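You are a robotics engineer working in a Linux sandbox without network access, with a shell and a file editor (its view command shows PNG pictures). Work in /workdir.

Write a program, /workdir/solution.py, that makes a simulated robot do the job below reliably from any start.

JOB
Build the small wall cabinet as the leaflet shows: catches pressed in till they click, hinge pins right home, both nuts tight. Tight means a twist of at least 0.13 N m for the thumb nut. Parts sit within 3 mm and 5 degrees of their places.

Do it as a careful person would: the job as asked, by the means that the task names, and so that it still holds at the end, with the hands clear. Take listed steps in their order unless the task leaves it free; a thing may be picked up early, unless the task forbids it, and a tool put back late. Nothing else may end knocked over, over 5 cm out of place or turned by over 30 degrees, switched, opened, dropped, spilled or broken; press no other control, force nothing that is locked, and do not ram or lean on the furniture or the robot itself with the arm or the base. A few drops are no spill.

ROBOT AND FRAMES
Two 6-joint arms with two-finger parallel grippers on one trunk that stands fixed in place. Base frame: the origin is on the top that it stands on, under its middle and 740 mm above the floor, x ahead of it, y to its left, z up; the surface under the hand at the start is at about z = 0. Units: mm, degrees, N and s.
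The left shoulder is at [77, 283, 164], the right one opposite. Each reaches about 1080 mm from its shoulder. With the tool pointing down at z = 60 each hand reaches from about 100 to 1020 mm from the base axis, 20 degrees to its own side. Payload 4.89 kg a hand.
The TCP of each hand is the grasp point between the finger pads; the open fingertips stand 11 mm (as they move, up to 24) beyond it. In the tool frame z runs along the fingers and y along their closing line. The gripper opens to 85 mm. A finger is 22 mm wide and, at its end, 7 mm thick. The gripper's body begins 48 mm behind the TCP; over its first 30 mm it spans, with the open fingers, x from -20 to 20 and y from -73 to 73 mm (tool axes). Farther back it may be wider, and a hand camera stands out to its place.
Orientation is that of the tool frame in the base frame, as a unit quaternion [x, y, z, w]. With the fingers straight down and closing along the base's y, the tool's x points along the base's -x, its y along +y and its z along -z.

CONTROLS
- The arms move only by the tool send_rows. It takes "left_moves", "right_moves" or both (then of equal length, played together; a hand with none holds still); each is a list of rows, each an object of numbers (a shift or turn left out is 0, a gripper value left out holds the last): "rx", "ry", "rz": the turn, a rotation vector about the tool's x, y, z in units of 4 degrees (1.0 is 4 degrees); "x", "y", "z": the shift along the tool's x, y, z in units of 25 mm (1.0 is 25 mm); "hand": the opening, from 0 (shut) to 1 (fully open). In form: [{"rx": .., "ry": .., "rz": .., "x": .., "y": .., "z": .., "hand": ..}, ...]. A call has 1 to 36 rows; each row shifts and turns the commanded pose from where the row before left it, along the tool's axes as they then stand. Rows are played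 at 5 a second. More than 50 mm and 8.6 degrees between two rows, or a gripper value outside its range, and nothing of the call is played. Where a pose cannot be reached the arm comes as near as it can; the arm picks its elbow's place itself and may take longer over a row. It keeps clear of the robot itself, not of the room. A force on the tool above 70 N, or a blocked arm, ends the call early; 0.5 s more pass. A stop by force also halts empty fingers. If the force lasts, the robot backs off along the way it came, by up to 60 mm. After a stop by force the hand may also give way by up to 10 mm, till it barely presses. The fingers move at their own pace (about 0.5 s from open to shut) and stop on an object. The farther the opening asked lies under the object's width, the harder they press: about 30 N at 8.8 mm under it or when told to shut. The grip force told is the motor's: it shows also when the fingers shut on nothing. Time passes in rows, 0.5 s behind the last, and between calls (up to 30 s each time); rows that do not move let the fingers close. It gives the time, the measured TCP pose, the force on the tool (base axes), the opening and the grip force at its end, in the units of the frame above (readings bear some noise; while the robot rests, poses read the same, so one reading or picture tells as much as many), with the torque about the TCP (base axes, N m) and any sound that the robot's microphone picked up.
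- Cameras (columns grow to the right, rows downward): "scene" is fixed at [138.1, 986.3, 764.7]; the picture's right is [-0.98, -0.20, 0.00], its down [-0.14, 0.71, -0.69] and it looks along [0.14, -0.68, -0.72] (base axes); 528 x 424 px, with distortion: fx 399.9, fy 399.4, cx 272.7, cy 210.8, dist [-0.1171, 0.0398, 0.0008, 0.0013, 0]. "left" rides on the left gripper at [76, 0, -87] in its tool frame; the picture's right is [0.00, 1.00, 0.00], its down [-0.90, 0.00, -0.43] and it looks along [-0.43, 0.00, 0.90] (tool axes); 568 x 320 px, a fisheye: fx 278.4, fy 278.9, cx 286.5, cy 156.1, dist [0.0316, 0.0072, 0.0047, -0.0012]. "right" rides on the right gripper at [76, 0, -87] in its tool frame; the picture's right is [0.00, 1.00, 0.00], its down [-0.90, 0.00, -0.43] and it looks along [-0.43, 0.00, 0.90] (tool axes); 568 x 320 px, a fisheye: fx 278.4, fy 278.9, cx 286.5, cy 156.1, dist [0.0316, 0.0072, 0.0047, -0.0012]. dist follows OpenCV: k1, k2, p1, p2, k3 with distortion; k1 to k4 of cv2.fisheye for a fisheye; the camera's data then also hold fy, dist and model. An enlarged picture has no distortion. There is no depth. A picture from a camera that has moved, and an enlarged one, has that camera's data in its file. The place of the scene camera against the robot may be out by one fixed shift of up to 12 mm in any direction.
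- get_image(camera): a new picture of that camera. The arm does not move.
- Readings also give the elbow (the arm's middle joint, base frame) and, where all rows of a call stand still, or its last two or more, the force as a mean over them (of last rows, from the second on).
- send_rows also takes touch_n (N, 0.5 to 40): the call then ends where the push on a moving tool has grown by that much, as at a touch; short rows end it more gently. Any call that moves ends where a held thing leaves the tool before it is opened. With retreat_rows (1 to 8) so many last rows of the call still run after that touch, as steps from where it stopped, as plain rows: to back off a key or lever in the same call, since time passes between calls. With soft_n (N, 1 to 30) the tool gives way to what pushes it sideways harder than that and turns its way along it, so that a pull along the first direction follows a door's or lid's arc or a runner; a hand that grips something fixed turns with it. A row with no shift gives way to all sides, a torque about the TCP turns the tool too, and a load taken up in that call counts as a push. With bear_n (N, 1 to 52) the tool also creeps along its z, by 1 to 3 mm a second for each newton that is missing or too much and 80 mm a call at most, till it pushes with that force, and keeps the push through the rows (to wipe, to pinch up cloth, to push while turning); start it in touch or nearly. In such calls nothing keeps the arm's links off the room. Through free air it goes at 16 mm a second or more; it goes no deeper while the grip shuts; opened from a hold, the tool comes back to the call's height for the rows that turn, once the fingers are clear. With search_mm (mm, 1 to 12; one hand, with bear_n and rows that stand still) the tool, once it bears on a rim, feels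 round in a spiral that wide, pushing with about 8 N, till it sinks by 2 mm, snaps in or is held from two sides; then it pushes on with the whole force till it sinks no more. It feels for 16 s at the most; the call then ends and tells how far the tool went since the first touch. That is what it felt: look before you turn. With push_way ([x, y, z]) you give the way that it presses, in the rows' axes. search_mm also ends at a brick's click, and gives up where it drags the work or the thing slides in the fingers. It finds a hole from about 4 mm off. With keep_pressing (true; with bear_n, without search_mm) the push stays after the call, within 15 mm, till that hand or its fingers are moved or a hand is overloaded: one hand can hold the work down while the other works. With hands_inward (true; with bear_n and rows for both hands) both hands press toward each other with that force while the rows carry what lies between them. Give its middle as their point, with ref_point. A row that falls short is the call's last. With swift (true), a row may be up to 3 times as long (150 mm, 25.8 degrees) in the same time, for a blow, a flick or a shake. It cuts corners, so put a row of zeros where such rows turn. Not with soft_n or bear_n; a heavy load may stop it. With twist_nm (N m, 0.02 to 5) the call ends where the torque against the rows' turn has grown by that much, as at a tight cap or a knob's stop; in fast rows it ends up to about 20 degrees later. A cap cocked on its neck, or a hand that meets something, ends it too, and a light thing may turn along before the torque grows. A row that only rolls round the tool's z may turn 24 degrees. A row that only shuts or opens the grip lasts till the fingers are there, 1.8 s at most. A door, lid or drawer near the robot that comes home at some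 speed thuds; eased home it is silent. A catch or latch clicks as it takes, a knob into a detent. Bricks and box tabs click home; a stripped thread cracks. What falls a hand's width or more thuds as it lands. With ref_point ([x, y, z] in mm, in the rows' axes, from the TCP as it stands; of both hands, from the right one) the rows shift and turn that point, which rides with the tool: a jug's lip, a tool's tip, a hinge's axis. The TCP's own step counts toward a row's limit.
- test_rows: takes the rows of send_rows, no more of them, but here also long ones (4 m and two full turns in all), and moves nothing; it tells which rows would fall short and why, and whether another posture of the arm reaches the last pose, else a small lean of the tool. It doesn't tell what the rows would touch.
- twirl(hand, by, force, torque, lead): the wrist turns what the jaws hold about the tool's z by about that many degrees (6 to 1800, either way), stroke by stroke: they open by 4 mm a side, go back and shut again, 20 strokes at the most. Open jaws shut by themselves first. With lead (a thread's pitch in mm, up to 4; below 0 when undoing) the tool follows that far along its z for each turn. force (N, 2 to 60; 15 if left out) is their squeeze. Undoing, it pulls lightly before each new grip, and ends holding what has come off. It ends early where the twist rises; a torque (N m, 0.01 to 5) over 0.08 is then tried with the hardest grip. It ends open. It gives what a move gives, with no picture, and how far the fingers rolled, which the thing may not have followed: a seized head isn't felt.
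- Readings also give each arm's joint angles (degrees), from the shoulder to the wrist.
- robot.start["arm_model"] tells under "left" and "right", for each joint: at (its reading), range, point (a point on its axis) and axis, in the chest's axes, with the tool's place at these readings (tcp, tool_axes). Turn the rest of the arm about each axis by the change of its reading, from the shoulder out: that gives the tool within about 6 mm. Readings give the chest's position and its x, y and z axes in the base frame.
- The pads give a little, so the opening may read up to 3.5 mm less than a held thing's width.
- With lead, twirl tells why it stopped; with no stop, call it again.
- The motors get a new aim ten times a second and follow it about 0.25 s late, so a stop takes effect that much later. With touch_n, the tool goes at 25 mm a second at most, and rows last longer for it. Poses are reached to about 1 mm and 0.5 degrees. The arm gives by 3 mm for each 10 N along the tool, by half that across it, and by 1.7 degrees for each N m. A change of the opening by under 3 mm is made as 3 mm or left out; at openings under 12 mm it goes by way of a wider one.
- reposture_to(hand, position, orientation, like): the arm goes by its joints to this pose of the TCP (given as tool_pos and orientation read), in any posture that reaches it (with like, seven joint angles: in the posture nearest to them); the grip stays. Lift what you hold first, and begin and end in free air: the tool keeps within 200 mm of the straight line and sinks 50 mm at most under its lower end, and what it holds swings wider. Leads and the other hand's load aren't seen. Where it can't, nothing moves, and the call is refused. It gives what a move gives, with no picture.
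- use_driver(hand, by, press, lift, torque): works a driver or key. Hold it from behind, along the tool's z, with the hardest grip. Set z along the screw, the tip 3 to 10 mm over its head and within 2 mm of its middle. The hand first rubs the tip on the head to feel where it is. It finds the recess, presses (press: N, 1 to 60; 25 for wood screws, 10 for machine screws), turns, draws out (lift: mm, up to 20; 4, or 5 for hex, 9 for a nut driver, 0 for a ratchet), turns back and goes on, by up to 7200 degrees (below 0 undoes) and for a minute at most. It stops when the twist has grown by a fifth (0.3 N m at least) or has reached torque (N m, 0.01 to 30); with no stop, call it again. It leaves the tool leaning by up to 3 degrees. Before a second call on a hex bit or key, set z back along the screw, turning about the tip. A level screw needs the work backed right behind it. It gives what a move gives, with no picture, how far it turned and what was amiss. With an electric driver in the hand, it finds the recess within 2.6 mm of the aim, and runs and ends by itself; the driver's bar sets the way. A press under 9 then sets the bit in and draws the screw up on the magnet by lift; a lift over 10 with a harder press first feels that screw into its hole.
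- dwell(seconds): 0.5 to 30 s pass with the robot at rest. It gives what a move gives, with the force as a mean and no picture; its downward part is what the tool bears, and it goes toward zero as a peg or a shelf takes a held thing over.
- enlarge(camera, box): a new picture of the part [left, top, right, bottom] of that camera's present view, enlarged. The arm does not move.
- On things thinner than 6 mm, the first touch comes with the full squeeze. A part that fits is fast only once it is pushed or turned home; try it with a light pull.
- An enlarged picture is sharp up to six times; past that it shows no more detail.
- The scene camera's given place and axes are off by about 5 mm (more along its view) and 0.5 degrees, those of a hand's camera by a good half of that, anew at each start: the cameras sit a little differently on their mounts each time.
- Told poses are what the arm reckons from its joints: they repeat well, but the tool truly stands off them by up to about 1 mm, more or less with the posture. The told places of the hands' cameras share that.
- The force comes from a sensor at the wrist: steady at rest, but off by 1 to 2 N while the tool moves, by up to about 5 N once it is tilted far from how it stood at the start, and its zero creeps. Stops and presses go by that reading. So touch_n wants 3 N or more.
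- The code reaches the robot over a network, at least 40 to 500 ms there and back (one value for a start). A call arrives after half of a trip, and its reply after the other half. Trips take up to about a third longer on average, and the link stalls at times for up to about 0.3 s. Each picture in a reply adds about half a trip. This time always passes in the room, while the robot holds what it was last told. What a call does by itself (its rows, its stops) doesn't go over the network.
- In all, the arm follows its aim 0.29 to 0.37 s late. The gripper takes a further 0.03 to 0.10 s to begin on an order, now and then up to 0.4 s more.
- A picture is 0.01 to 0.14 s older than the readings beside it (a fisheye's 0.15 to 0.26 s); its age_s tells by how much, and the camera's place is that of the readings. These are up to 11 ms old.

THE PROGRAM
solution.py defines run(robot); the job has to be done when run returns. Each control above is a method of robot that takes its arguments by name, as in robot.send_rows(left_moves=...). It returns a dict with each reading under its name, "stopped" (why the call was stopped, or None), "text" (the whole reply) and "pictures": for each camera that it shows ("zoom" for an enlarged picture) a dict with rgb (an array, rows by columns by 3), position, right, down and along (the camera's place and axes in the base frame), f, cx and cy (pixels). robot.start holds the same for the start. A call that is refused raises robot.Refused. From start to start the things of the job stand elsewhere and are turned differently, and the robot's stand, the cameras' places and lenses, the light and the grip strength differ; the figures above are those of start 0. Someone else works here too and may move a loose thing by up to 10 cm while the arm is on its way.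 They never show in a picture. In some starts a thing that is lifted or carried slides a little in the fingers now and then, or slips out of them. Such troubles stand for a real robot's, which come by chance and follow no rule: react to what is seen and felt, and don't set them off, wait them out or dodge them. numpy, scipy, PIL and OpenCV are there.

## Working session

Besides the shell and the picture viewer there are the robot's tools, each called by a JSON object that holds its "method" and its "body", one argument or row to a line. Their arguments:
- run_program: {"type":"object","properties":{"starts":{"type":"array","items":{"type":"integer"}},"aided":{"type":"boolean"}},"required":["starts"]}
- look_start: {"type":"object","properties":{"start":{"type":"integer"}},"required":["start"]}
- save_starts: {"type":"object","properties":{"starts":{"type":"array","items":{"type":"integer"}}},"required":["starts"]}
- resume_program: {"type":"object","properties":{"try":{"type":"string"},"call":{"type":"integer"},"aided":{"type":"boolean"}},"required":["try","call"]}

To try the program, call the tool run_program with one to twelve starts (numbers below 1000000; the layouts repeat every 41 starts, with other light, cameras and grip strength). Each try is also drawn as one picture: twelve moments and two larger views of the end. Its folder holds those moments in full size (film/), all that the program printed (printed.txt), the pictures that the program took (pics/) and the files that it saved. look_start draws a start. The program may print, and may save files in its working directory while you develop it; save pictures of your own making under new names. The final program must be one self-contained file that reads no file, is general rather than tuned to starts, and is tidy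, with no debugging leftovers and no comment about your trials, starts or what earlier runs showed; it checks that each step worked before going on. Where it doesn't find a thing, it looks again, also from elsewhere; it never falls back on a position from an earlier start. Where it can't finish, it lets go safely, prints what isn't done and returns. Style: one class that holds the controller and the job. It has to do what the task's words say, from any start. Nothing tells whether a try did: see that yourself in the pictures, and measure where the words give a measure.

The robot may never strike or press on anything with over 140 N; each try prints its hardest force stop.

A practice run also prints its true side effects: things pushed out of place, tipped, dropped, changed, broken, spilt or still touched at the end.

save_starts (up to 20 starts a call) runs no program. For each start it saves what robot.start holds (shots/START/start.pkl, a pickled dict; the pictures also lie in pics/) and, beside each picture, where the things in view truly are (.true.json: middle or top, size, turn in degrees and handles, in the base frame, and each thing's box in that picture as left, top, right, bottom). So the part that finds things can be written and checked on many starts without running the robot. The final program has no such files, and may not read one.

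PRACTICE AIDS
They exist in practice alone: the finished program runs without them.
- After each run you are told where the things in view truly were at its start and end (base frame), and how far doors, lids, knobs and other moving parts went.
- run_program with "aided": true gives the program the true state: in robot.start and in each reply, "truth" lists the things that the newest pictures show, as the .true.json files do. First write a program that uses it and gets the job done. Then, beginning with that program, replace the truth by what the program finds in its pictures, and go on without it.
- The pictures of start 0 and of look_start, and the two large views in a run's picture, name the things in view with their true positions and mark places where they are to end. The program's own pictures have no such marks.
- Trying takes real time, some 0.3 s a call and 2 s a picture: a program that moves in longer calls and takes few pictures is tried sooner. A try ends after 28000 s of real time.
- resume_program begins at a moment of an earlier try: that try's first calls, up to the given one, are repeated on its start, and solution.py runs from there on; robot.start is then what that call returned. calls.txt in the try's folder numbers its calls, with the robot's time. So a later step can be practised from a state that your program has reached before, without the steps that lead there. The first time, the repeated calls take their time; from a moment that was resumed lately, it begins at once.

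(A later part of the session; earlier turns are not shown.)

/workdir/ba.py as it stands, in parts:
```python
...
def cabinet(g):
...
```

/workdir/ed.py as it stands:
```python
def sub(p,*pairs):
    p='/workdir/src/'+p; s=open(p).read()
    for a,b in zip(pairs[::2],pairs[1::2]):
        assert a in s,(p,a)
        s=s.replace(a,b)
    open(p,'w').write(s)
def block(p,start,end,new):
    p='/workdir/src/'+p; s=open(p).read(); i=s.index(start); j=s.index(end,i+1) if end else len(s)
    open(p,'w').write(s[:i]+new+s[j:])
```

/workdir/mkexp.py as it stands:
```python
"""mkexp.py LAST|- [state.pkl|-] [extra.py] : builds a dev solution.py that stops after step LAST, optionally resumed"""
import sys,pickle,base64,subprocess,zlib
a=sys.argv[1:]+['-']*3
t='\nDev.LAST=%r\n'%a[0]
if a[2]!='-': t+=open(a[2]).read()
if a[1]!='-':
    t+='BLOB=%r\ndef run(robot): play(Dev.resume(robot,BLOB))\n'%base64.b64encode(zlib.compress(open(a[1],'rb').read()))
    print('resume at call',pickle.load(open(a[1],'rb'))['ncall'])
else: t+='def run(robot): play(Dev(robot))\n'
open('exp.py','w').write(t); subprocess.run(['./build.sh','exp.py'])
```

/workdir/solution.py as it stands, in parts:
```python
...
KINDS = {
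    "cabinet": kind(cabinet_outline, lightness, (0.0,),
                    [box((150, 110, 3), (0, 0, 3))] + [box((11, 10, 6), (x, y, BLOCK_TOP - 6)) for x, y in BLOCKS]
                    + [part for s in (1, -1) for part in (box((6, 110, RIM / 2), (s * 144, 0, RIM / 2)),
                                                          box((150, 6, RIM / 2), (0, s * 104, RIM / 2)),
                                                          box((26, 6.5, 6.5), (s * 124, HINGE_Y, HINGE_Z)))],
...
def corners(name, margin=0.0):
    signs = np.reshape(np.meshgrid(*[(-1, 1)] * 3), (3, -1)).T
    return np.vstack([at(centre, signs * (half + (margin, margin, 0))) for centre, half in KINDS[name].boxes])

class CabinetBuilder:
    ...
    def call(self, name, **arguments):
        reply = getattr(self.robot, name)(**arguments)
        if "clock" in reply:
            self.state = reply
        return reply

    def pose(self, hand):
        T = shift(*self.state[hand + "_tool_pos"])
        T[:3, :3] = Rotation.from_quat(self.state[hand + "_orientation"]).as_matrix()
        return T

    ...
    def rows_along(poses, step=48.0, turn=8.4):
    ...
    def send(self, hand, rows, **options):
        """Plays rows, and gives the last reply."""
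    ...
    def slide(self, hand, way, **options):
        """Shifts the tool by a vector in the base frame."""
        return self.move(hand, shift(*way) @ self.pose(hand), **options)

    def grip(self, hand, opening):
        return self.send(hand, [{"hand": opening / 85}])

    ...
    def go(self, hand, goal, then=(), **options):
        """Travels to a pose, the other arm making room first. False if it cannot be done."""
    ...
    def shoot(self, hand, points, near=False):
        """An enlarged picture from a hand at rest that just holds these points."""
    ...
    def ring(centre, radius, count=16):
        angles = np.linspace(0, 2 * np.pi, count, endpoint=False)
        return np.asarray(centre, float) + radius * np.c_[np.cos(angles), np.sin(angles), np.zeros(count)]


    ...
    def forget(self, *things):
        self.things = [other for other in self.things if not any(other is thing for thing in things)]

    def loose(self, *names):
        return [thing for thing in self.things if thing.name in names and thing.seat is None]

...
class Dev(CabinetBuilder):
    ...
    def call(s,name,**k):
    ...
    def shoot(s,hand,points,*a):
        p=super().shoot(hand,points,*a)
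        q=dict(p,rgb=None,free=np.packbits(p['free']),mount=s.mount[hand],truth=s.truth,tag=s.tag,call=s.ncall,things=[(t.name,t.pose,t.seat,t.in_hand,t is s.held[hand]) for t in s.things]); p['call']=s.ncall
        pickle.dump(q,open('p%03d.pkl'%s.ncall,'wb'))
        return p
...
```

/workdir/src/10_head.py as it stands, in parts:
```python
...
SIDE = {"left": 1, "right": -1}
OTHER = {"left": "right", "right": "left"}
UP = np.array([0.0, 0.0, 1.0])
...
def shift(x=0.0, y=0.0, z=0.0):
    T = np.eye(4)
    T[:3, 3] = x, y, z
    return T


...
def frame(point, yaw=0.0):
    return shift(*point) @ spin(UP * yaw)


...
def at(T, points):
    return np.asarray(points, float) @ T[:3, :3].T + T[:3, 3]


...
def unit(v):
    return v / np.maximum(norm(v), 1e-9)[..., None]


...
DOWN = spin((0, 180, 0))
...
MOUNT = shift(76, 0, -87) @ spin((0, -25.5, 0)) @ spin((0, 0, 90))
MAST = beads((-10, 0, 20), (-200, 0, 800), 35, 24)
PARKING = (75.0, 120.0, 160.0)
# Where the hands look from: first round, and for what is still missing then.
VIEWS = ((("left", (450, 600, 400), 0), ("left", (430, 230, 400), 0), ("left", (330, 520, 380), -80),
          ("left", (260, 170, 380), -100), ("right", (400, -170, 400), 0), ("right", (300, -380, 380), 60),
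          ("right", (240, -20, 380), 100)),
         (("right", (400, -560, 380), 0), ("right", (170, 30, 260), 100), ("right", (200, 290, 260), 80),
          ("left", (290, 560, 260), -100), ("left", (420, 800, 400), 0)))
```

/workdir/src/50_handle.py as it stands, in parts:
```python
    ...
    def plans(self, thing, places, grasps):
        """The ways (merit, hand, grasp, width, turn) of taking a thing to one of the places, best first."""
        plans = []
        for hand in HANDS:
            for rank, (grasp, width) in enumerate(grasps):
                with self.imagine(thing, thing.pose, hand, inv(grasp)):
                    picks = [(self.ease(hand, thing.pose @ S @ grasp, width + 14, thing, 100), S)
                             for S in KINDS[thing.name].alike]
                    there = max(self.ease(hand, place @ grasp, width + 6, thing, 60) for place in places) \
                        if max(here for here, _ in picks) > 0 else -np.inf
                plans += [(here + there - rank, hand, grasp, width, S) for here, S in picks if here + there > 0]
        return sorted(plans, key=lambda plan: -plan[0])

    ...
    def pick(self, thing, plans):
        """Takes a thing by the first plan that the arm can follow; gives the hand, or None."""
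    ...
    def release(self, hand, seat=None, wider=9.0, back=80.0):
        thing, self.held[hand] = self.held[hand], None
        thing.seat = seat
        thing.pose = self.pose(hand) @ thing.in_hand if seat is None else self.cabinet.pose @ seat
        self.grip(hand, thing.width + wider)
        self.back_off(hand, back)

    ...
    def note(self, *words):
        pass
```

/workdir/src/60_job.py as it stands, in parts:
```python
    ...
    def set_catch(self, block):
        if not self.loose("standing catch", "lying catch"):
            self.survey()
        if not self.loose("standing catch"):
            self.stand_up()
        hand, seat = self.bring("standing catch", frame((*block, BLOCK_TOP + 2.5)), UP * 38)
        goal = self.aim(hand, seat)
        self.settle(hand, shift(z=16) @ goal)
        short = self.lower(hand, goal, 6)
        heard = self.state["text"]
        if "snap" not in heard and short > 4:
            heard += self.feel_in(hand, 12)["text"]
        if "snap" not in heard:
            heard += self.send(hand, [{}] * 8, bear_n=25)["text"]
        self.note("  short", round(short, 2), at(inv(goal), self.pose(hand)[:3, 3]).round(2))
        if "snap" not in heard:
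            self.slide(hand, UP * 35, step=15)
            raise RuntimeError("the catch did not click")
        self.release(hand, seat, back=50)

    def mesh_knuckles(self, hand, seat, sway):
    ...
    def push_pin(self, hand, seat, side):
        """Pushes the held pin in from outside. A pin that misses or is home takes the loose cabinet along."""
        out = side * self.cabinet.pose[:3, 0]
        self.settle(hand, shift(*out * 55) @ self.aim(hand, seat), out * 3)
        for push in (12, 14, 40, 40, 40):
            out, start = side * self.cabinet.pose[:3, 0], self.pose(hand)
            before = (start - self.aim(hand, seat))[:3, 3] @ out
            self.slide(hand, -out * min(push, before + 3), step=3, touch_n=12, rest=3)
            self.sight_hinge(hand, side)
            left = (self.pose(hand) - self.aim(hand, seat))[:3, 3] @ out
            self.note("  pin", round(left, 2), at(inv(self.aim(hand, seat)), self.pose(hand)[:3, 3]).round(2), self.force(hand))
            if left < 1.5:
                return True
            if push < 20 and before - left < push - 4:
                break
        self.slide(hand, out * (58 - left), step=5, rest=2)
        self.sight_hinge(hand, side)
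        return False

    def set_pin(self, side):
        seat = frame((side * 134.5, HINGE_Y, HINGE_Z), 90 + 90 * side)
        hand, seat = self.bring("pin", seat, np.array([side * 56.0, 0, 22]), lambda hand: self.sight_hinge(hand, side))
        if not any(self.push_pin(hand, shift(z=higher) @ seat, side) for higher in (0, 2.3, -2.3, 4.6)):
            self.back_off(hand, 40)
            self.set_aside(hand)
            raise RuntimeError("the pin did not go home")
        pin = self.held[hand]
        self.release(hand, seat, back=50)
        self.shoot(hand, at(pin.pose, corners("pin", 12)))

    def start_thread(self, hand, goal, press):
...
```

View /workdir/view/a.png

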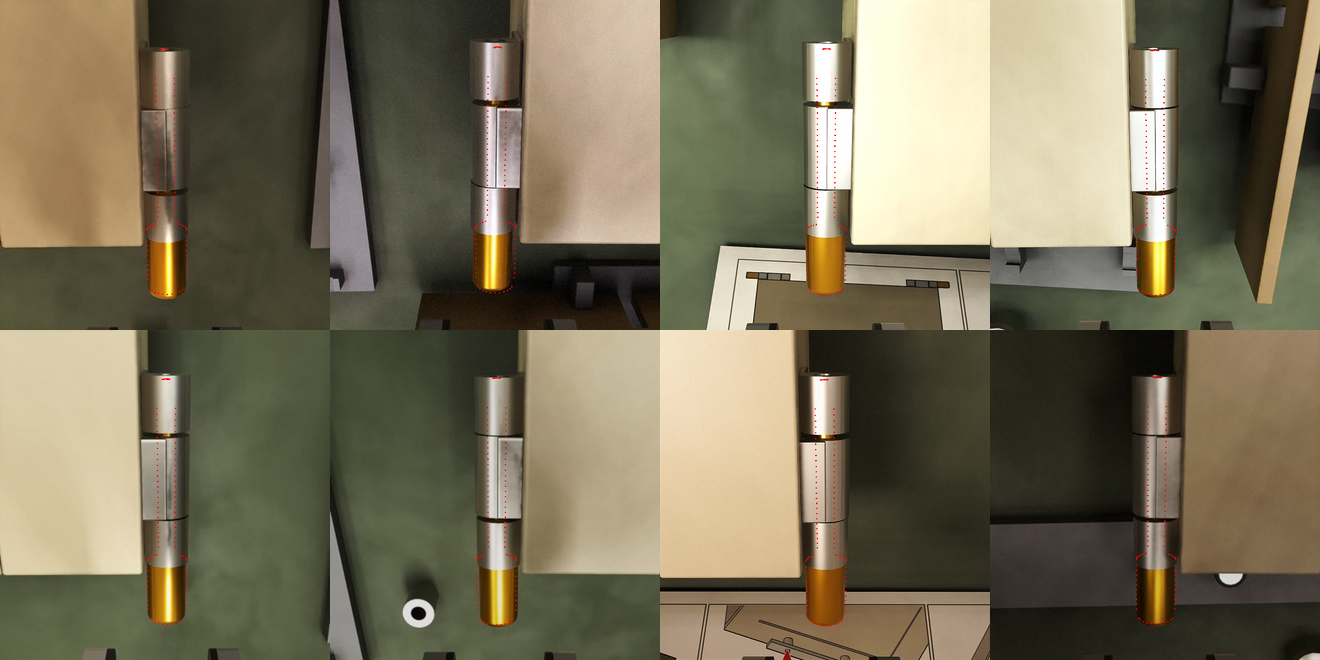

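```bash
cd /workdir && cat > /tmp/e10.py <<'EOF'
from ed import *
sub('60_job.py','for push in (12, 14, 40, 40, 40):','for push in (12, 14, 20, 16, 8):','min(push, before + 3)','min(push, before + 4)','''            if left < 1.5:
                return True
            if push < 20 and before - left < push - 4:
                break''','''            if left < 2.3 and before + 2.5 < push:
                return True
            if left > 2.3 and before - left < min(push, before) - 5:
                break''','''        pin = self.held[hand]
        self.release(hand, seat, back=50)
        self.shoot(hand, at(pin.pose, corners("pin", 12)))
''','''        self.release(hand, seat, back=50)
''')
s=open('src/50_handle.py').read().replace('width + 14','width + SLACK'); open('src/50_handle.py','w').write(s)
sub('10_head.py','PARKING =','SLACK = 11.0\nPARKING =')
EOF
PYTHONPATH=. python3 /tmp/e10.py
cat > x_drop.py <<'EOF'
class Drop(Dev):
    def steps(s):
        yield "looking over the table", s.prepare, ()
        s.rng=np.random.default_rng(int(abs(s.cabinet.pose[0,3])*1000))
        b=['shelf','divider']; s.rng.shuffle(b)
        for n in ('catch','spacer','nut','pin','bar','rail',b[0],'door'): yield 'drop '+n, s.drop, (n,)
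        yield 'final survey', s.last, ()
    def last(s):
        for hand,place,yaw in VIEWS[0]:
            if s.go(hand, frame(place, yaw) @ DOWN, opening=85): s.shoot(hand, at(s.pose(hand) @ MOUNT, [(-198, -270, 300), (198, 126, 300)]))
    def drop(s,n):
        if s.tag in s.tried: return
        s.tried.append(s.tag)
        for t in s.loose(*(('standing catch','lying catch') if n=='catch' else (n,))):
            hand=s.pick(t,s.plans(t,[t.pose],KINDS[t.name].grasps+list(KINDS[t.name].makeshift[:2])))
            if hand: break
        else: return
        way=(s.cabinet.pose-s.pose(hand))[:3,3]*(1,1,0); k=s.rng.integers(0,4)*(s.rng.random()<.7)
        goal=shift(*unit(way)*(14 if n=='door' else 35)*k+UP*s.rng.uniform(0,40))@s.pose(hand)
        rows=s.rows_along([s.pose(hand),goal],30 if n!='door' else 15)+[{}]; rows[max(len(rows)-3,0)]['hand']=(t.width+4)/85
        s.held[hand]=None; s.forget(t); s.send(hand,rows); s.call('dwell',seconds=2); place=s.pose(hand)[:3,3]*(1,1,0); s.note('dropped',n,s.pose(hand)[:3,3].round())
        s.slide(hand,UP*60); s.grip(hand,85)
        for dy in (-55,55):
            if any(s.go(h,frame(place+(0,dy,z),yaw)@shift(-10)@DOWN) and (hand:=h) for z in (270,340) for h in (hand,OTHER[hand]) for yaw in (0,-60*SIDE[h])):
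                s.shoot(hand,s.ring(place,230 if n in('door','shelf','divider') else 190))
Drop.tried=[]
EOF
python3 mkexp.py - - x_drop.py && sed -i 's/play(Dev(robot))/play(Drop(robot))/' solution.py
```

```text
(no output)
```

{"method": "run_program", "body": {
  "starts": [6,7,8,10,12,16,19,20,21,24],
  "aided": true
}}

```text
start 6: the program ran to its end; ended at 465 s after 250 calls; force stops 0; side effects: none; picture: runs/027_start6/film.png
truly, at the start (base frame, mm): small cabinet middle [435.0, 27.0, 46.0], turned -98.0 degrees; slotted shelf middle [389.0, -212.0, 42.0], turned -2.0 degrees; slotted shelf middle [387.0, -247.0, 42.0], turned -2.0 degrees; long divider middle [390.0, -177.0, 35.0], turned -2.0 degrees; guard rail middle [386.0, -282.0, 22.0], turned -92.0 degrees; guard rail middle [385.0, -317.0, 22.0], turned -92.0 degrees; guard rail middle [384.0, -352.0, 22.0], turned -92.0 degrees; small cabinet door middle [444.0, 429.0, 51.0], turned 175.0 degrees; hinge pin middle [204.0, 281.0, 24.0], turned 23.0 degrees; spacer middle [319.0, 254.0, 10.0], turned 10.0 degrees; hinge pin middle [244.0, -37.0, 24.0], turned 172.0 degrees; pull bar middle [207.0, -292.0, 4.0], turned 83.0 degrees; magnet catch middle [222.0, 140.0, 12.0], turned -83.0 degrees; thumb nut middle [102.0, 176.0, 9.0], turned -170.0 degrees; magnet catch middle [107.0, 99.0, 7.0], turned 115.0 degrees; thumb nut middle [121.0, -45.0, 9.0], turned 8.0 degrees
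truly, at the end (base frame, mm): small cabinet middle [435.0, 27.0, 46.0], turned -98.0 degrees; slotted shelf middle [396.0, -143.0, 44.0], turned -7.0 degrees; slotted shelf middle [387.0, -247.0, 42.0], turned -2.0 degrees; long divider middle [390.0, -177.0, 35.0], turned -2.0 degrees; guard rail middle [386.0, -282.0, 22.0], turned -92.0 degrees; guard rail middle [385.0, -317.0, 22.0], turned -92.0 degrees; guard rail middle [384.0, -352.0, 22.0], turned -92.0 degrees; small cabinet door middle [445.0, 420.0, 51.0], turned 176.0 degrees; hinge pin middle [203.0, 281.0, 24.0], turned -173.0 degrees; spacer middle [260.0, 190.0, 10.0], turned 11.0 degrees; hinge pin middle [244.0, -38.0, 24.0], turned -174.0 degrees; spacer middle [145.0, 96.0, 10.0], turned 8.0 degrees; pull bar middle [208.0, -290.0, 4.0], turned 81.0 degrees; magnet catch middle [327.0, 140.0, 7.0], turned -79.0 degrees; thumb nut middle [102.0, 176.0, 9.0], turned -170.0 degrees; magnet catch middle [107.0, 99.0, 7.0], turned 115.0 degrees
drop spacer: the spacer was not where it had been seen; The cabinet is built.

start 7: the program ran to its end; ended at 468 s after 271 calls; force stops 0; side effects: none; picture: runs/027_start7/film.png
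truly, at the start (base frame, mm): small cabinet middle [420.0, 146.0, 46.0], turned -79.0 degrees; slotted shelf middle [382.0, -143.0, 42.0], turned -19.0 degrees; slotted shelf middle [371.0, -176.0, 42.0], turned -19.0 degrees; long divider middle [393.0, -110.0, 35.0], turned -19.0 degrees; guard rail middle [360.0, -209.0, 22.0], turned -109.0 degrees; guard rail middle [348.0, -243.0, 22.0], turned -109.0 degrees; guard rail middle [337.0, -276.0, 22.0], turned -109.0 degrees; small cabinet door middle [460.0, 539.0, 51.0], turned 168.0 degrees; hinge pin middle [215.0, 333.0, 24.0], turned 15.0 degrees; spacer middle [165.0, 297.0, 10.0], turned -109.0 degrees; hinge pin middle [215.0, 11.0, 24.0], turned 165.0 degrees; spacer middle [118.0, 44.0, 10.0], turned -170.0 degrees; pull bar middle [327.0, -356.0, 4.0], turned -6.0 degrees; magnet catch middle [115.0, 101.0, 7.0], turned -131.0 degrees; magnet catch middle [124.0, 191.0, 7.0], turned 105.0 degrees; thumb nut middle [165.0, 62.0, 9.0], turned -102.0 degrees
truly, at the end (base frame, mm): small cabinet middle [420.0, 146.0, 46.0], turned -79.0 degrees; slotted shelf middle [382.0, -143.0, 42.0], turned -19.0 degrees; slotted shelf middle [371.0, -176.0, 42.0], turned -19.0 degrees; long divider middle [393.0, -110.0, 35.0], turned -19.0 degrees; guard rail middle [359.0, -210.0, 22.0], turned -109.0 degrees; guard rail middle [349.0, -242.0, 22.0], turned -109.0 degrees; guard rail middle [337.0, -276.0, 22.0], turned -109.0 degrees; small cabinet door middle [460.0, 537.0, 51.0], turned 169.0 degrees; hinge pin middle [215.0, 333.0, 24.0], turned 7.0 degrees; spacer middle [165.0, 297.0, 10.0], turned -109.0 degrees; hinge pin middle [280.0, 64.0, 5.0], turned 149.0 degrees; spacer middle [119.0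, 44.0, 10.0], turned -180.0 degrees; pull bar middle [325.0, -356.0, 4.0], turned -6.0 degrees; magnet catch middle [115.0, 101.0, 7.0], turned -131.0 degrees; thumb nut middle [80.0, 266.0, 9.0], turned 28.0 degrees; magnet catch middle [124.0, 191.0, 7.0], turned 15.0 degrees
The cabinet is built.

start 8: the program ran to its end; ended at 481 s after 255 calls; force stops 1, the hardest at 70 N; side effects: none; picture: runs/027_start8/film.png
truly, at the start (base frame, mm): small cabinet middle [390.0, -55.0, 46.0], turned -99.0 degrees; slotted shelf middle [356.0, -302.0, 42.0], turned -2.0 degrees; slotted shelf middle [355.0, -337.0, 42.0], turned -2.0 degrees; long divider middle [357.0, -267.0, 35.0], turned -2.0 degrees; guard rail middle [354.0, -372.0, 22.0], turned -92.0 degrees; guard rail middle [353.0, -407.0, 22.0], turned -92.0 degrees; guard rail middle [352.0, -442.0, 22.0], turned -92.0 degrees; small cabinet door middle [443.0, 365.0, 51.0], turned 168.0 degrees; hinge pin middle [215.0, 133.0, 24.0], turned 15.0 degrees; spacer middle [134.0, -34.0, 10.0], turned 8.0 degrees; hinge pin middle [215.0, -188.0, 24.0], turned 165.0 degrees; pull bar middle [358.0, -539.0, 4.0], turned 165.0 degrees; magnet catch middle [164.0, 47.0, 7.0], turned 150.0 degrees; thumb nut middle [115.0, 79.0, 9.0], turned 45.0 degrees; magnet catch middle [101.0, -135.0, 7.0], turned 61.0 degrees; thumb nut middle [170.0, -201.0, 9.0], turned 163.0 degrees
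truly, at the end (base frame, mm): small cabinet middle [390.0, -55.0, 46.0], turned -99.0 degrees; slotted shelf middle [356.0, -302.0, 42.0], turned -2.0 degrees; slotted shelf middle [355.0, -337.0, 42.0], turned -2.0 degrees; long divider middle [357.0, -267.0, 35.0], turned -2.0 degrees; guard rail middle [354.0, -373.0, 22.0], turned -92.0 degrees; guard rail middle [353.0, -408.0, 22.0], turned -92.0 degrees; guard rail middle [352.0, -442.0, 22.0], turned -92.0 degrees; small cabinet door middle [443.0, 363.0, 51.0], turned 168.0 degrees; hinge pin middle [215.0, 133.0, 24.0], turned 5.0 degrees; spacer middle [134.0, -34.0, 10.0], turned 8.0 degrees; hinge pin middle [215.0, -189.0, 24.0], turned 0.0 degrees; spacer middle [158.0, 273.0, 10.0], turned -157.0 degrees; pull bar middle [358.0, -539.0, 4.0], turned 165.0 degrees; magnet catch middle [188.0, -73.0, 7.0], turned 0.0 degrees; thumb nut middle [144.0, 205.0, 10.0], turned 15.0 degrees; magnet catch middle [169.0, -75.0, 7.0], turned 143.0 degrees
drop bar: the grip missed the bar; The cabinet is built.

start 10: the program ran to its end; ended at 476 s after 257 calls; force stops 0; side effects: none; picture: runs/027_start10/film.png
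truly, at the start (base frame, mm): small cabinet middle [415.0, 225.0, 46.0], turned -86.0 degrees; slotted shelf middle [377.0, -40.0, 42.0], turned 4.0 degrees; slotted shelf middle [379.0, -75.0, 42.0], turned 4.0 degrees; long divider middle [375.0, -5.0, 35.0], turned 4.0 degrees; guard rail middle [381.0, -110.0, 22.0], turned -86.0 degrees; guard rail middle [384.0, -145.0, 22.0], turned -86.0 degrees; guard rail middle [386.0, -180.0, 22.0], turned -86.0 degrees; small cabinet door middle [386.0, 603.0, 51.0], turned -170.0 degrees; hinge pin middle [224.0, 384.0, 24.0], turned 17.0 degrees; spacer middle [127.0, 167.0, 10.0], turned -104.0 degrees; hinge pin middle [237.0, 64.0, 24.0], turned 168.0 degrees; spacer middle [173.0, 16.0, 10.0], turned 41.0 degrees; pull bar middle [361.0, -273.0, 4.0], turned -173.0 degrees; magnet catch middle [96.0, 273.0, 7.0], turned 128.0 degrees; thumb nut middle [245.0, 285.0, 19.0], turned 27.0 degrees; magnet catch middle [231.0, 206.0, 12.0], turned -88.0 degrees
truly, at the end (base frame, mm): small cabinet middle [437.0, 275.0, 46.0], turned -86.0 degrees; slotted shelf middle [376.0, -40.0, 42.0], turned 3.0 degrees; slotted shelf middle [379.0, -75.0, 42.0], turned 4.0 degrees; long divider middle [375.0, -5.0, 35.0], turned 4.0 degrees; guard rail middle [381.0, -110.0, 22.0], turned -86.0 degrees; guard rail middle [384.0, -145.0, 22.0], turned -86.0 degrees; guard rail middle [393.0, -121.0, 26.0], turned -87.0 degrees; small cabinet door middle [386.0, 602.0, 51.0], turned -170.0 degrees; hinge pin middle [224.0, 384.0, 24.0], turned 2.0 degrees; spacer middle [127.0, 167.0, 10.0], turned -104.0 degrees; hinge pin middle [237.0, 63.0, 24.0], turned -178.0 degrees; spacer middle [172.0, 17.0, 10.0], turned 29.0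 degrees; pull bar middle [361.0, -268.0, 4.0], turned -172.0 degrees; magnet catch middle [96.0, 273.0, 7.0], turned 128.0 degrees; thumb nut middle [245.0, 284.0, 19.0], turned 23.0 degrees; magnet catch middle [239.0, 213.0, 17.0], turned -46.0 degrees
drop catch: the standing catch slipped out of the fingers; The cabinet is built.

start 12: the program ran to its end; ended at 492 s after 253 calls; force stops 0; side effects: none; picture: runs/027_start12/film.png
truly, at the start (base frame, mm): small cabinet middle [408.0, 117.0, 46.0], turned -88.0 degrees; slotted shelf middle [345.0, -192.0, 42.0], turned 20.0 degrees; slotted shelf middle [358.0, -225.0, 42.0], turned 20.0 degrees; long divider middle [333.0, -160.0, 35.0], turned 20.0 degrees; guard rail middle [370.0, -258.0, 22.0], turned -70.0 degrees; guard rail middle [382.0, -291.0, 22.0], turned -70.0 degrees; guard rail middle [394.0, -324.0, 22.0], turned -70.0 degrees; small cabinet door middle [447.0, 510.0, 51.0], turned -160.0 degrees; hinge pin middle [231.0, 285.0, 24.0], turned 17.0 degrees; spacer middle [358.0, 303.0, 10.0], turned 82.0 degrees; hinge pin middle [244.0, -36.0, 24.0], turned 167.0 degrees; spacer middle [168.0, 144.0, 10.0], turned 2.0 degrees; pull bar middle [406.0, -356.0, 22.0], turned 20.0 degrees; magnet catch middle [237.0, 143.0, 12.0], turned -88.0 degrees; thumb nut middle [108.0, 239.0, 9.0], turned 78.0 degrees; magnet catch middle [150.0, 202.0, 7.0], turned 47.0 degrees
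truly, at the end (base frame, mm): small cabinet middle [408.0, 117.0, 46.0], turned -88.0 degrees; slotted shelf middle [345.0, -193.0, 42.0], turned 20.0 degrees; slotted shelf middle [358.0, -225.0, 42.0], turned 20.0 degrees; long divider middle [333.0, -160.0, 35.0], turned 20.0 degrees; guard rail middle [370.0, -258.0, 22.0], turned -70.0 degrees; guard rail middle [382.0, -291.0, 22.0], turned -70.0 degrees; guard rail middle [394.0, -324.0, 22.0], turned -70.0 degrees; small cabinet door middle [445.0, 497.0, 51.0], turned -160.0 degrees; hinge pin middle [232.0, 285.0, 24.0], turned 2.0 degrees; spacer middle [358.0, 303.0, 10.0], turned 82.0 degrees; hinge pin middle [244.0, -36.0, 24.0], turned -180.0 degrees; spacer middle [168.0, 143.0, 10.0], turned -34.0 degrees; pull bar middle [404.0, -302.0, 20.0], turned 19.0 degrees; magnet catch middle [237.0, 143.0, 12.0], turned -78.0 degrees; thumb nut middle [108.0, 239.0, 9.0], turned 78.0 degrees; magnet catch middle [150.0, 202.0, 7.0], turned 47.0 degrees
drop rail: the grip missed the rail; The cabinet is built.

start 16: the program ran to its end; ended at 568 s after 275 calls; force stops 0; side effects: none; picture: runs/027_start16/film.png
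truly, at the start (base frame, mm): small cabinet middle [431.0, -166.0, 46.0], turned -86.0 degrees; slotted shelf middle [336.0, -408.0, 42.0], turned -2.0 degrees; slotted shelf middle [335.0, -443.0, 42.0], turned -2.0 degrees; long divider middle [338.0, -373.0, 35.0], turned -2.0 degrees; guard rail middle [334.0, -479.0, 22.0], turned -92.0 degrees; guard rail middle [333.0, -514.0, 22.0], turned -92.0 degrees; guard rail middle [332.0, -549.0, 22.0], turned -92.0 degrees; small cabinet door middle [418.0, 239.0, 51.0], turned -177.0 degrees; hinge pin middle [222.0, 45.0, 24.0], turned 22.0 degrees; spacer middle [115.0, 121.0, 10.0], turned -136.0 degrees; hinge pin middle [260.0, -274.0, 24.0], turned 172.0 degrees; spacer middle [111.0, -169.0, 10.0], turned -111.0 degrees; pull bar middle [303.0, -632.0, 4.0], turned 157.0 degrees; magnet catch middle [239.0, -97.0, 12.0], turned -83.0 degrees; thumb nut middle [92.0, -30.0, 9.0], turned -47.0 degrees; magnet catch middle [121.0, -124.0, 7.0], turned -139.0 degrees
truly, at the end (base frame, mm): small cabinet middle [431.0, -166.0, 46.0], turned -86.0 degrees; slotted shelf middle [337.0, -409.0, 42.0], turned -2.0 degrees; slotted shelf middle [335.0, -443.0, 42.0], turned -2.0 degrees; long divider middle [338.0, -373.0, 35.0], turned -2.0 degrees; guard rail middle [334.0, -479.0, 22.0], turned -92.0 degrees; guard rail middle [333.0, -514.0, 22.0], turned -92.0 degrees; guard rail middle [335.0, -536.0, 26.0], turned -92.0 degrees; small cabinet door middle [418.0, 219.0, 51.0], turned -178.0 degrees; hinge pin middle [221.0, 45.0, 24.0], turned -173.0 degrees; spacer middle [153.0, 87.0, 10.0], turned -134.0 degrees; hinge pin middle [259.0, -274.0, 24.0], turned 7.0 degrees; spacer middle [111.0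, -169.0, 10.0], turned -111.0 degrees; pull bar middle [300.0, -630.0, 4.0], turned 157.0 degrees; magnet catch middle [239.0, -97.0, 12.0], turned -59.0 degrees; thumb nut middle [139.0, -23.0, 9.0], turned -53.0 degrees; magnet catch middle [121.0, -124.0, 7.0], turned -139.0 degrees
The cabinet is built.

start 19: the program ran to its end; ended at 549 s after 304 calls; force stops 0; side effects: none; picture: runs/027_start19/film.png
truly, at the start (base frame, mm): small cabinet middle [403.0, 115.0, 46.0], turned -91.0 degrees; slotted shelf middle [477.0, -157.0, 42.0], turned 1.0 degrees; slotted shelf middle [477.0, -192.0, 42.0], turned 1.0 degrees; long divider middle [476.0, -122.0, 35.0], turned 1.0 degrees; guard rail middle [478.0, -228.0, 22.0], turned -89.0 degrees; guard rail middle [478.0, -263.0, 22.0], turned -89.0 degrees; guard rail middle [478.0, -298.0, 22.0], turned -89.0 degrees; small cabinet door middle [472.0, 494.0, 51.0], turned 172.0 degrees; hinge pin middle [215.0, 283.0, 24.0], turned 15.0 degrees; spacer middle [347.0, -80.0, 10.0], turned -11.0 degrees; hinge pin middle [215.0, -38.0, 24.0], turned 165.0 degrees; pull bar middle [300.0, -390.0, 4.0], turned -4.0 degrees; magnet catch middle [215.0, 140.0, 12.0], turned -90.0 degrees; thumb nut middle [160.0, 126.0, 9.0], turned -101.0 degrees; magnet catch middle [137.0, 70.0, 7.0], turned 86.0 degrees; thumb nut middle [143.0, 10.0, 9.0], turned 164.0 degrees
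truly, at the end (base frame, mm): small cabinet middle [403.0, 115.0, 46.0], turned -91.0 degrees; slotted shelf middle [477.0, -157.0, 42.0], turned 1.0 degrees; slotted shelf middle [477.0, -192.0, 42.0], turned 1.0 degrees; long divider middle [476.0, -122.0, 35.0], turned 1.0 degrees; guard rail middle [478.0, -228.0, 22.0], turned -89.0 degrees; guard rail middle [478.0, -263.0, 22.0], turned -89.0 degrees; guard rail middle [478.0, -297.0, 22.0], turned -89.0 degrees; small cabinet door middle [472.0, 492.0, 51.0], turned 172.0 degrees; hinge pin middle [215.0, 283.0, 24.0], turned 180.0 degrees; spacer middle [347.0, -80.0, 10.0], turned -11.0 degrees; hinge pin middle [215.0, -38.0, 24.0], turned 177.0 degrees; spacer middle [74.0, -26.0, 10.0], turned 47.0 degrees; pull bar middle [301.0, -387.0, 4.0], turned 11.0 degrees; magnet catch middle [284.0, 86.0, 7.0], turned -19.0 degrees; thumb nut middle [160.0, 126.0, 9.0], turned -101.0 degrees; magnet catch middle [137.0, 70.0, 7.0], turned 86.0 degrees
drop spacer: the spacer was not where it had been seen; The cabinet is built.

start 20: the program ran to its end; ended at 464 s after 263 calls; force stops 0; side effects: none; picture: runs/027_start20/film.png
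truly, at the start (base frame, mm): small cabinet middle [413.0, 197.0, 46.0], turned -74.0 degrees; slotted shelf middle [444.0, -131.0, 42.0], turned 9.0 degrees; slotted shelf middle [449.0, -165.0, 42.0], turned 9.0 degrees; long divider middle [438.0, -96.0, 35.0], turned 9.0 degrees; guard rail middle [455.0, -200.0, 22.0], turned -81.0 degrees; guard rail middle [460.0, -235.0, 22.0], turned -81.0 degrees; guard rail middle [466.0, -269.0, 22.0], turned -81.0 degrees; small cabinet door middle [321.0, 521.0, 51.0], turned -175.0 degrees; hinge pin middle [215.0, 333.0, 24.0], turned 15.0 degrees; spacer middle [175.0, 268.0, 10.0], turned -157.0 degrees; hinge pin middle [215.0, 11.0, 24.0], turned 165.0 degrees; spacer middle [451.0, -42.0, 10.0], turned 171.0 degrees; pull bar middle [471.0, -304.0, 22.0], turned 9.0 degrees; magnet catch middle [215.0, 190.0, 12.0], turned -90.0 degrees; thumb nut middle [128.0, 233.0, 9.0], turned 90.0 degrees; magnet catch middle [131.0, 30.0, 7.0], turned 42.0 degrees
truly, at the end (base frame, mm): small cabinet middle [413.0, 197.0, 46.0], turned -74.0 degrees; slotted shelf middle [444.0, -131.0, 42.0], turned 9.0 degrees; slotted shelf middle [449.0, -166.0, 42.0], turned 9.0 degrees; long divider middle [434.0, -57.0, 14.0], turned 9.0 degrees; guard rail middle [455.0, -201.0, 22.0], turned -81.0 degrees; guard rail middle [460.0, -235.0, 22.0], turned -81.0 degrees; guard rail middle [466.0, -270.0, 22.0], turned -81.0 degrees; small cabinet door middle [323.0, 518.0, 51.0], turned -175.0 degrees; hinge pin middle [215.0, 332.0, 24.0], turned -180.0 degrees; spacer middle [175.0, 268.0, 10.0], turned -157.0 degrees; hinge pin middle [267.0, 82.0, 5.0], turned 28.0 degrees; spacer middle [447.0, -21.0, 10.0], turned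 150.0 degrees; pull bar middle [467.0, -253.0, 26.0], turned 8.0 degrees; magnet catch middle [215.0, 190.0, 12.0], turned -92.0 degrees; thumb nut middle [128.0, 233.0, 9.0], turned 90.0 degrees; magnet catch middle [131.0, 30.0, 7.0], turned 42.0 degrees
drop rail: the grip missed the rail; The cabinet is built.

start 21: the program ran to its end; ended at 458 s after 270 calls; force stops 0; side effects: none; picture: runs/027_start21/film.png
truly, at the start (base frame, mm): small cabinet middle [432.0, 145.0, 46.0], turned -81.0 degrees; slotted shelf middle [372.0, -132.0, 42.0], turned 12.0 degrees; slotted shelf middle [380.0, -166.0, 42.0], turned 12.0 degrees; long divider middle [365.0, -97.0, 35.0], turned 12.0 degrees; guard rail middle [387.0, -200.0, 22.0], turned -78.0 degrees; guard rail middle [395.0, -235.0, 22.0], turned -78.0 degrees; guard rail middle [402.0, -269.0, 22.0], turned -78.0 degrees; small cabinet door middle [467.0, 530.0, 51.0], turned 177.0 degrees; hinge pin middle [217.0, 357.0, 24.0], turned 16.0 degrees; spacer middle [536.0, 368.0, 10.0], turned -165.0 degrees; hinge pin middle [232.0, 36.0, 24.0], turned 169.0 degrees; spacer middle [162.0, -44.0, 10.0], turned 68.0 degrees; pull bar middle [410.0, -303.0, 22.0], turned 12.0 degrees; magnet catch middle [144.0, 186.0, 7.0], turned -25.0 degrees; thumb nut middle [138.0, 243.0, 9.0], turned -88.0 degrees; magnet catch middle [131.0, 116.0, 7.0], turned 142.0 degrees
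truly, at the end (base frame, mm): small cabinet middle [432.0, 145.0, 46.0], turned -81.0 degrees; slotted shelf middle [372.0, -132.0, 42.0], turned 12.0 degrees; slotted shelf middle [380.0, -166.0, 42.0], turned 12.0 degrees; long divider middle [366.0, -47.0, 10.0], turned 9.0 degrees; guard rail middle [387.0, -201.0, 22.0], turned -78.0 degrees; guard rail middle [394.0, -235.0, 22.0], turned -78.0 degrees; guard rail middle [402.0, -269.0, 22.0], turned -78.0 degrees; small cabinet door middle [468.0, 528.0, 51.0], turned 178.0 degrees; hinge pin middle [217.0, 357.0, 24.0], turned 9.0 degrees; spacer middle [538.0, 367.0, 10.0], turned -165.0 degrees; hinge pin middle [284.0, 87.0, 5.0], turned 34.0 degrees; spacer middle [162.0, -44.0, 10.0], turned 68.0 degrees; pull bar middle [409.0, -303.0, 22.0], turned 12.0 degrees; magnet catch middle [144.0, 186.0, 7.0], turned -25.0 degrees; thumb nut middle [138.0, 242.0, 9.0], turned -82.0 degrees; magnet catch middle [130.0, 118.0, 7.0], turned -132.0 degrees
The cabinet is built.

start 24: the program ran to its end; ended at 470 s after 247 calls; force stops 0; side effects: none; picture: runs/027_start24/film.png
truly, at the start (base frame, mm): small cabinet middle [448.0, -150.0, 46.0], turned -93.0 degrees; slotted shelf middle [411.0, -387.0, 42.0], turned -8.0 degrees; slotted shelf middle [406.0, -421.0, 42.0], turned -8.0 degrees; long divider middle [416.0, -352.0, 35.0], turned -8.0 degrees; guard rail middle [401.0, -456.0, 22.0], turned -98.0 degrees; guard rail middle [396.0, -491.0, 22.0], turned -98.0 degrees; guard rail middle [391.0, -526.0, 22.0], turned -98.0 degrees; small cabinet door middle [288.0, 240.0, 51.0], turned -166.0 degrees; hinge pin middle [215.0, 33.0, 24.0], turned 15.0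 degrees; spacer middle [144.0, -243.0, 10.0], turned 3.0 degrees; hinge pin middle [215.0, -288.0, 24.0], turned 165.0 degrees; spacer middle [126.0, -59.0, 10.0], turned -36.0 degrees; pull bar middle [362.0, -632.0, 4.0], turned -176.0 degrees; magnet catch middle [132.0, -185.0, 7.0], turned -44.0 degrees; thumb nut middle [356.0, 62.0, 9.0], turned 16.0 degrees; magnet catch middle [266.0, -229.0, 7.0], turned -96.0 degrees
truly, at the end (base frame, mm): small cabinet middle [491.0, -149.0, 46.0], turned -90.0 degrees; slotted shelf middle [411.0, -387.0, 42.0], turned -8.0 degrees; slotted shelf middle [406.0, -421.0, 42.0], turned -8.0 degrees; long divider middle [416.0, -352.0, 35.0], turned -8.0 degrees; guard rail middle [401.0, -456.0, 22.0], turned -98.0 degrees; guard rail middle [396.0, -491.0, 22.0], turned -98.0 degrees; guard rail middle [385.0, -564.0, 22.0], turned 82.0 degrees; small cabinet door middle [293.0, 225.0, 51.0], turned -167.0 degrees; hinge pin middle [246.0, -207.0, 5.0], turned -7.0 degrees; spacer middle [144.0, -243.0, 10.0], turned 3.0 degrees; hinge pin middle [215.0, -288.0, 24.0], turned 179.0 degrees; spacer middle [126.0, -58.0, 10.0], turned -38.0 degrees; pull bar middle [364.0, -626.0, 4.0], turned -173.0 degrees; magnet catch middle [132.0, -185.0, 7.0], turned -44.0 degrees; thumb nut middle [356.0, 62.0, 9.0], turned 16.0 degrees; magnet catch middle [355.0, -184.0, 10.0], turned -39.0 degrees
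The cabinet is built.
```

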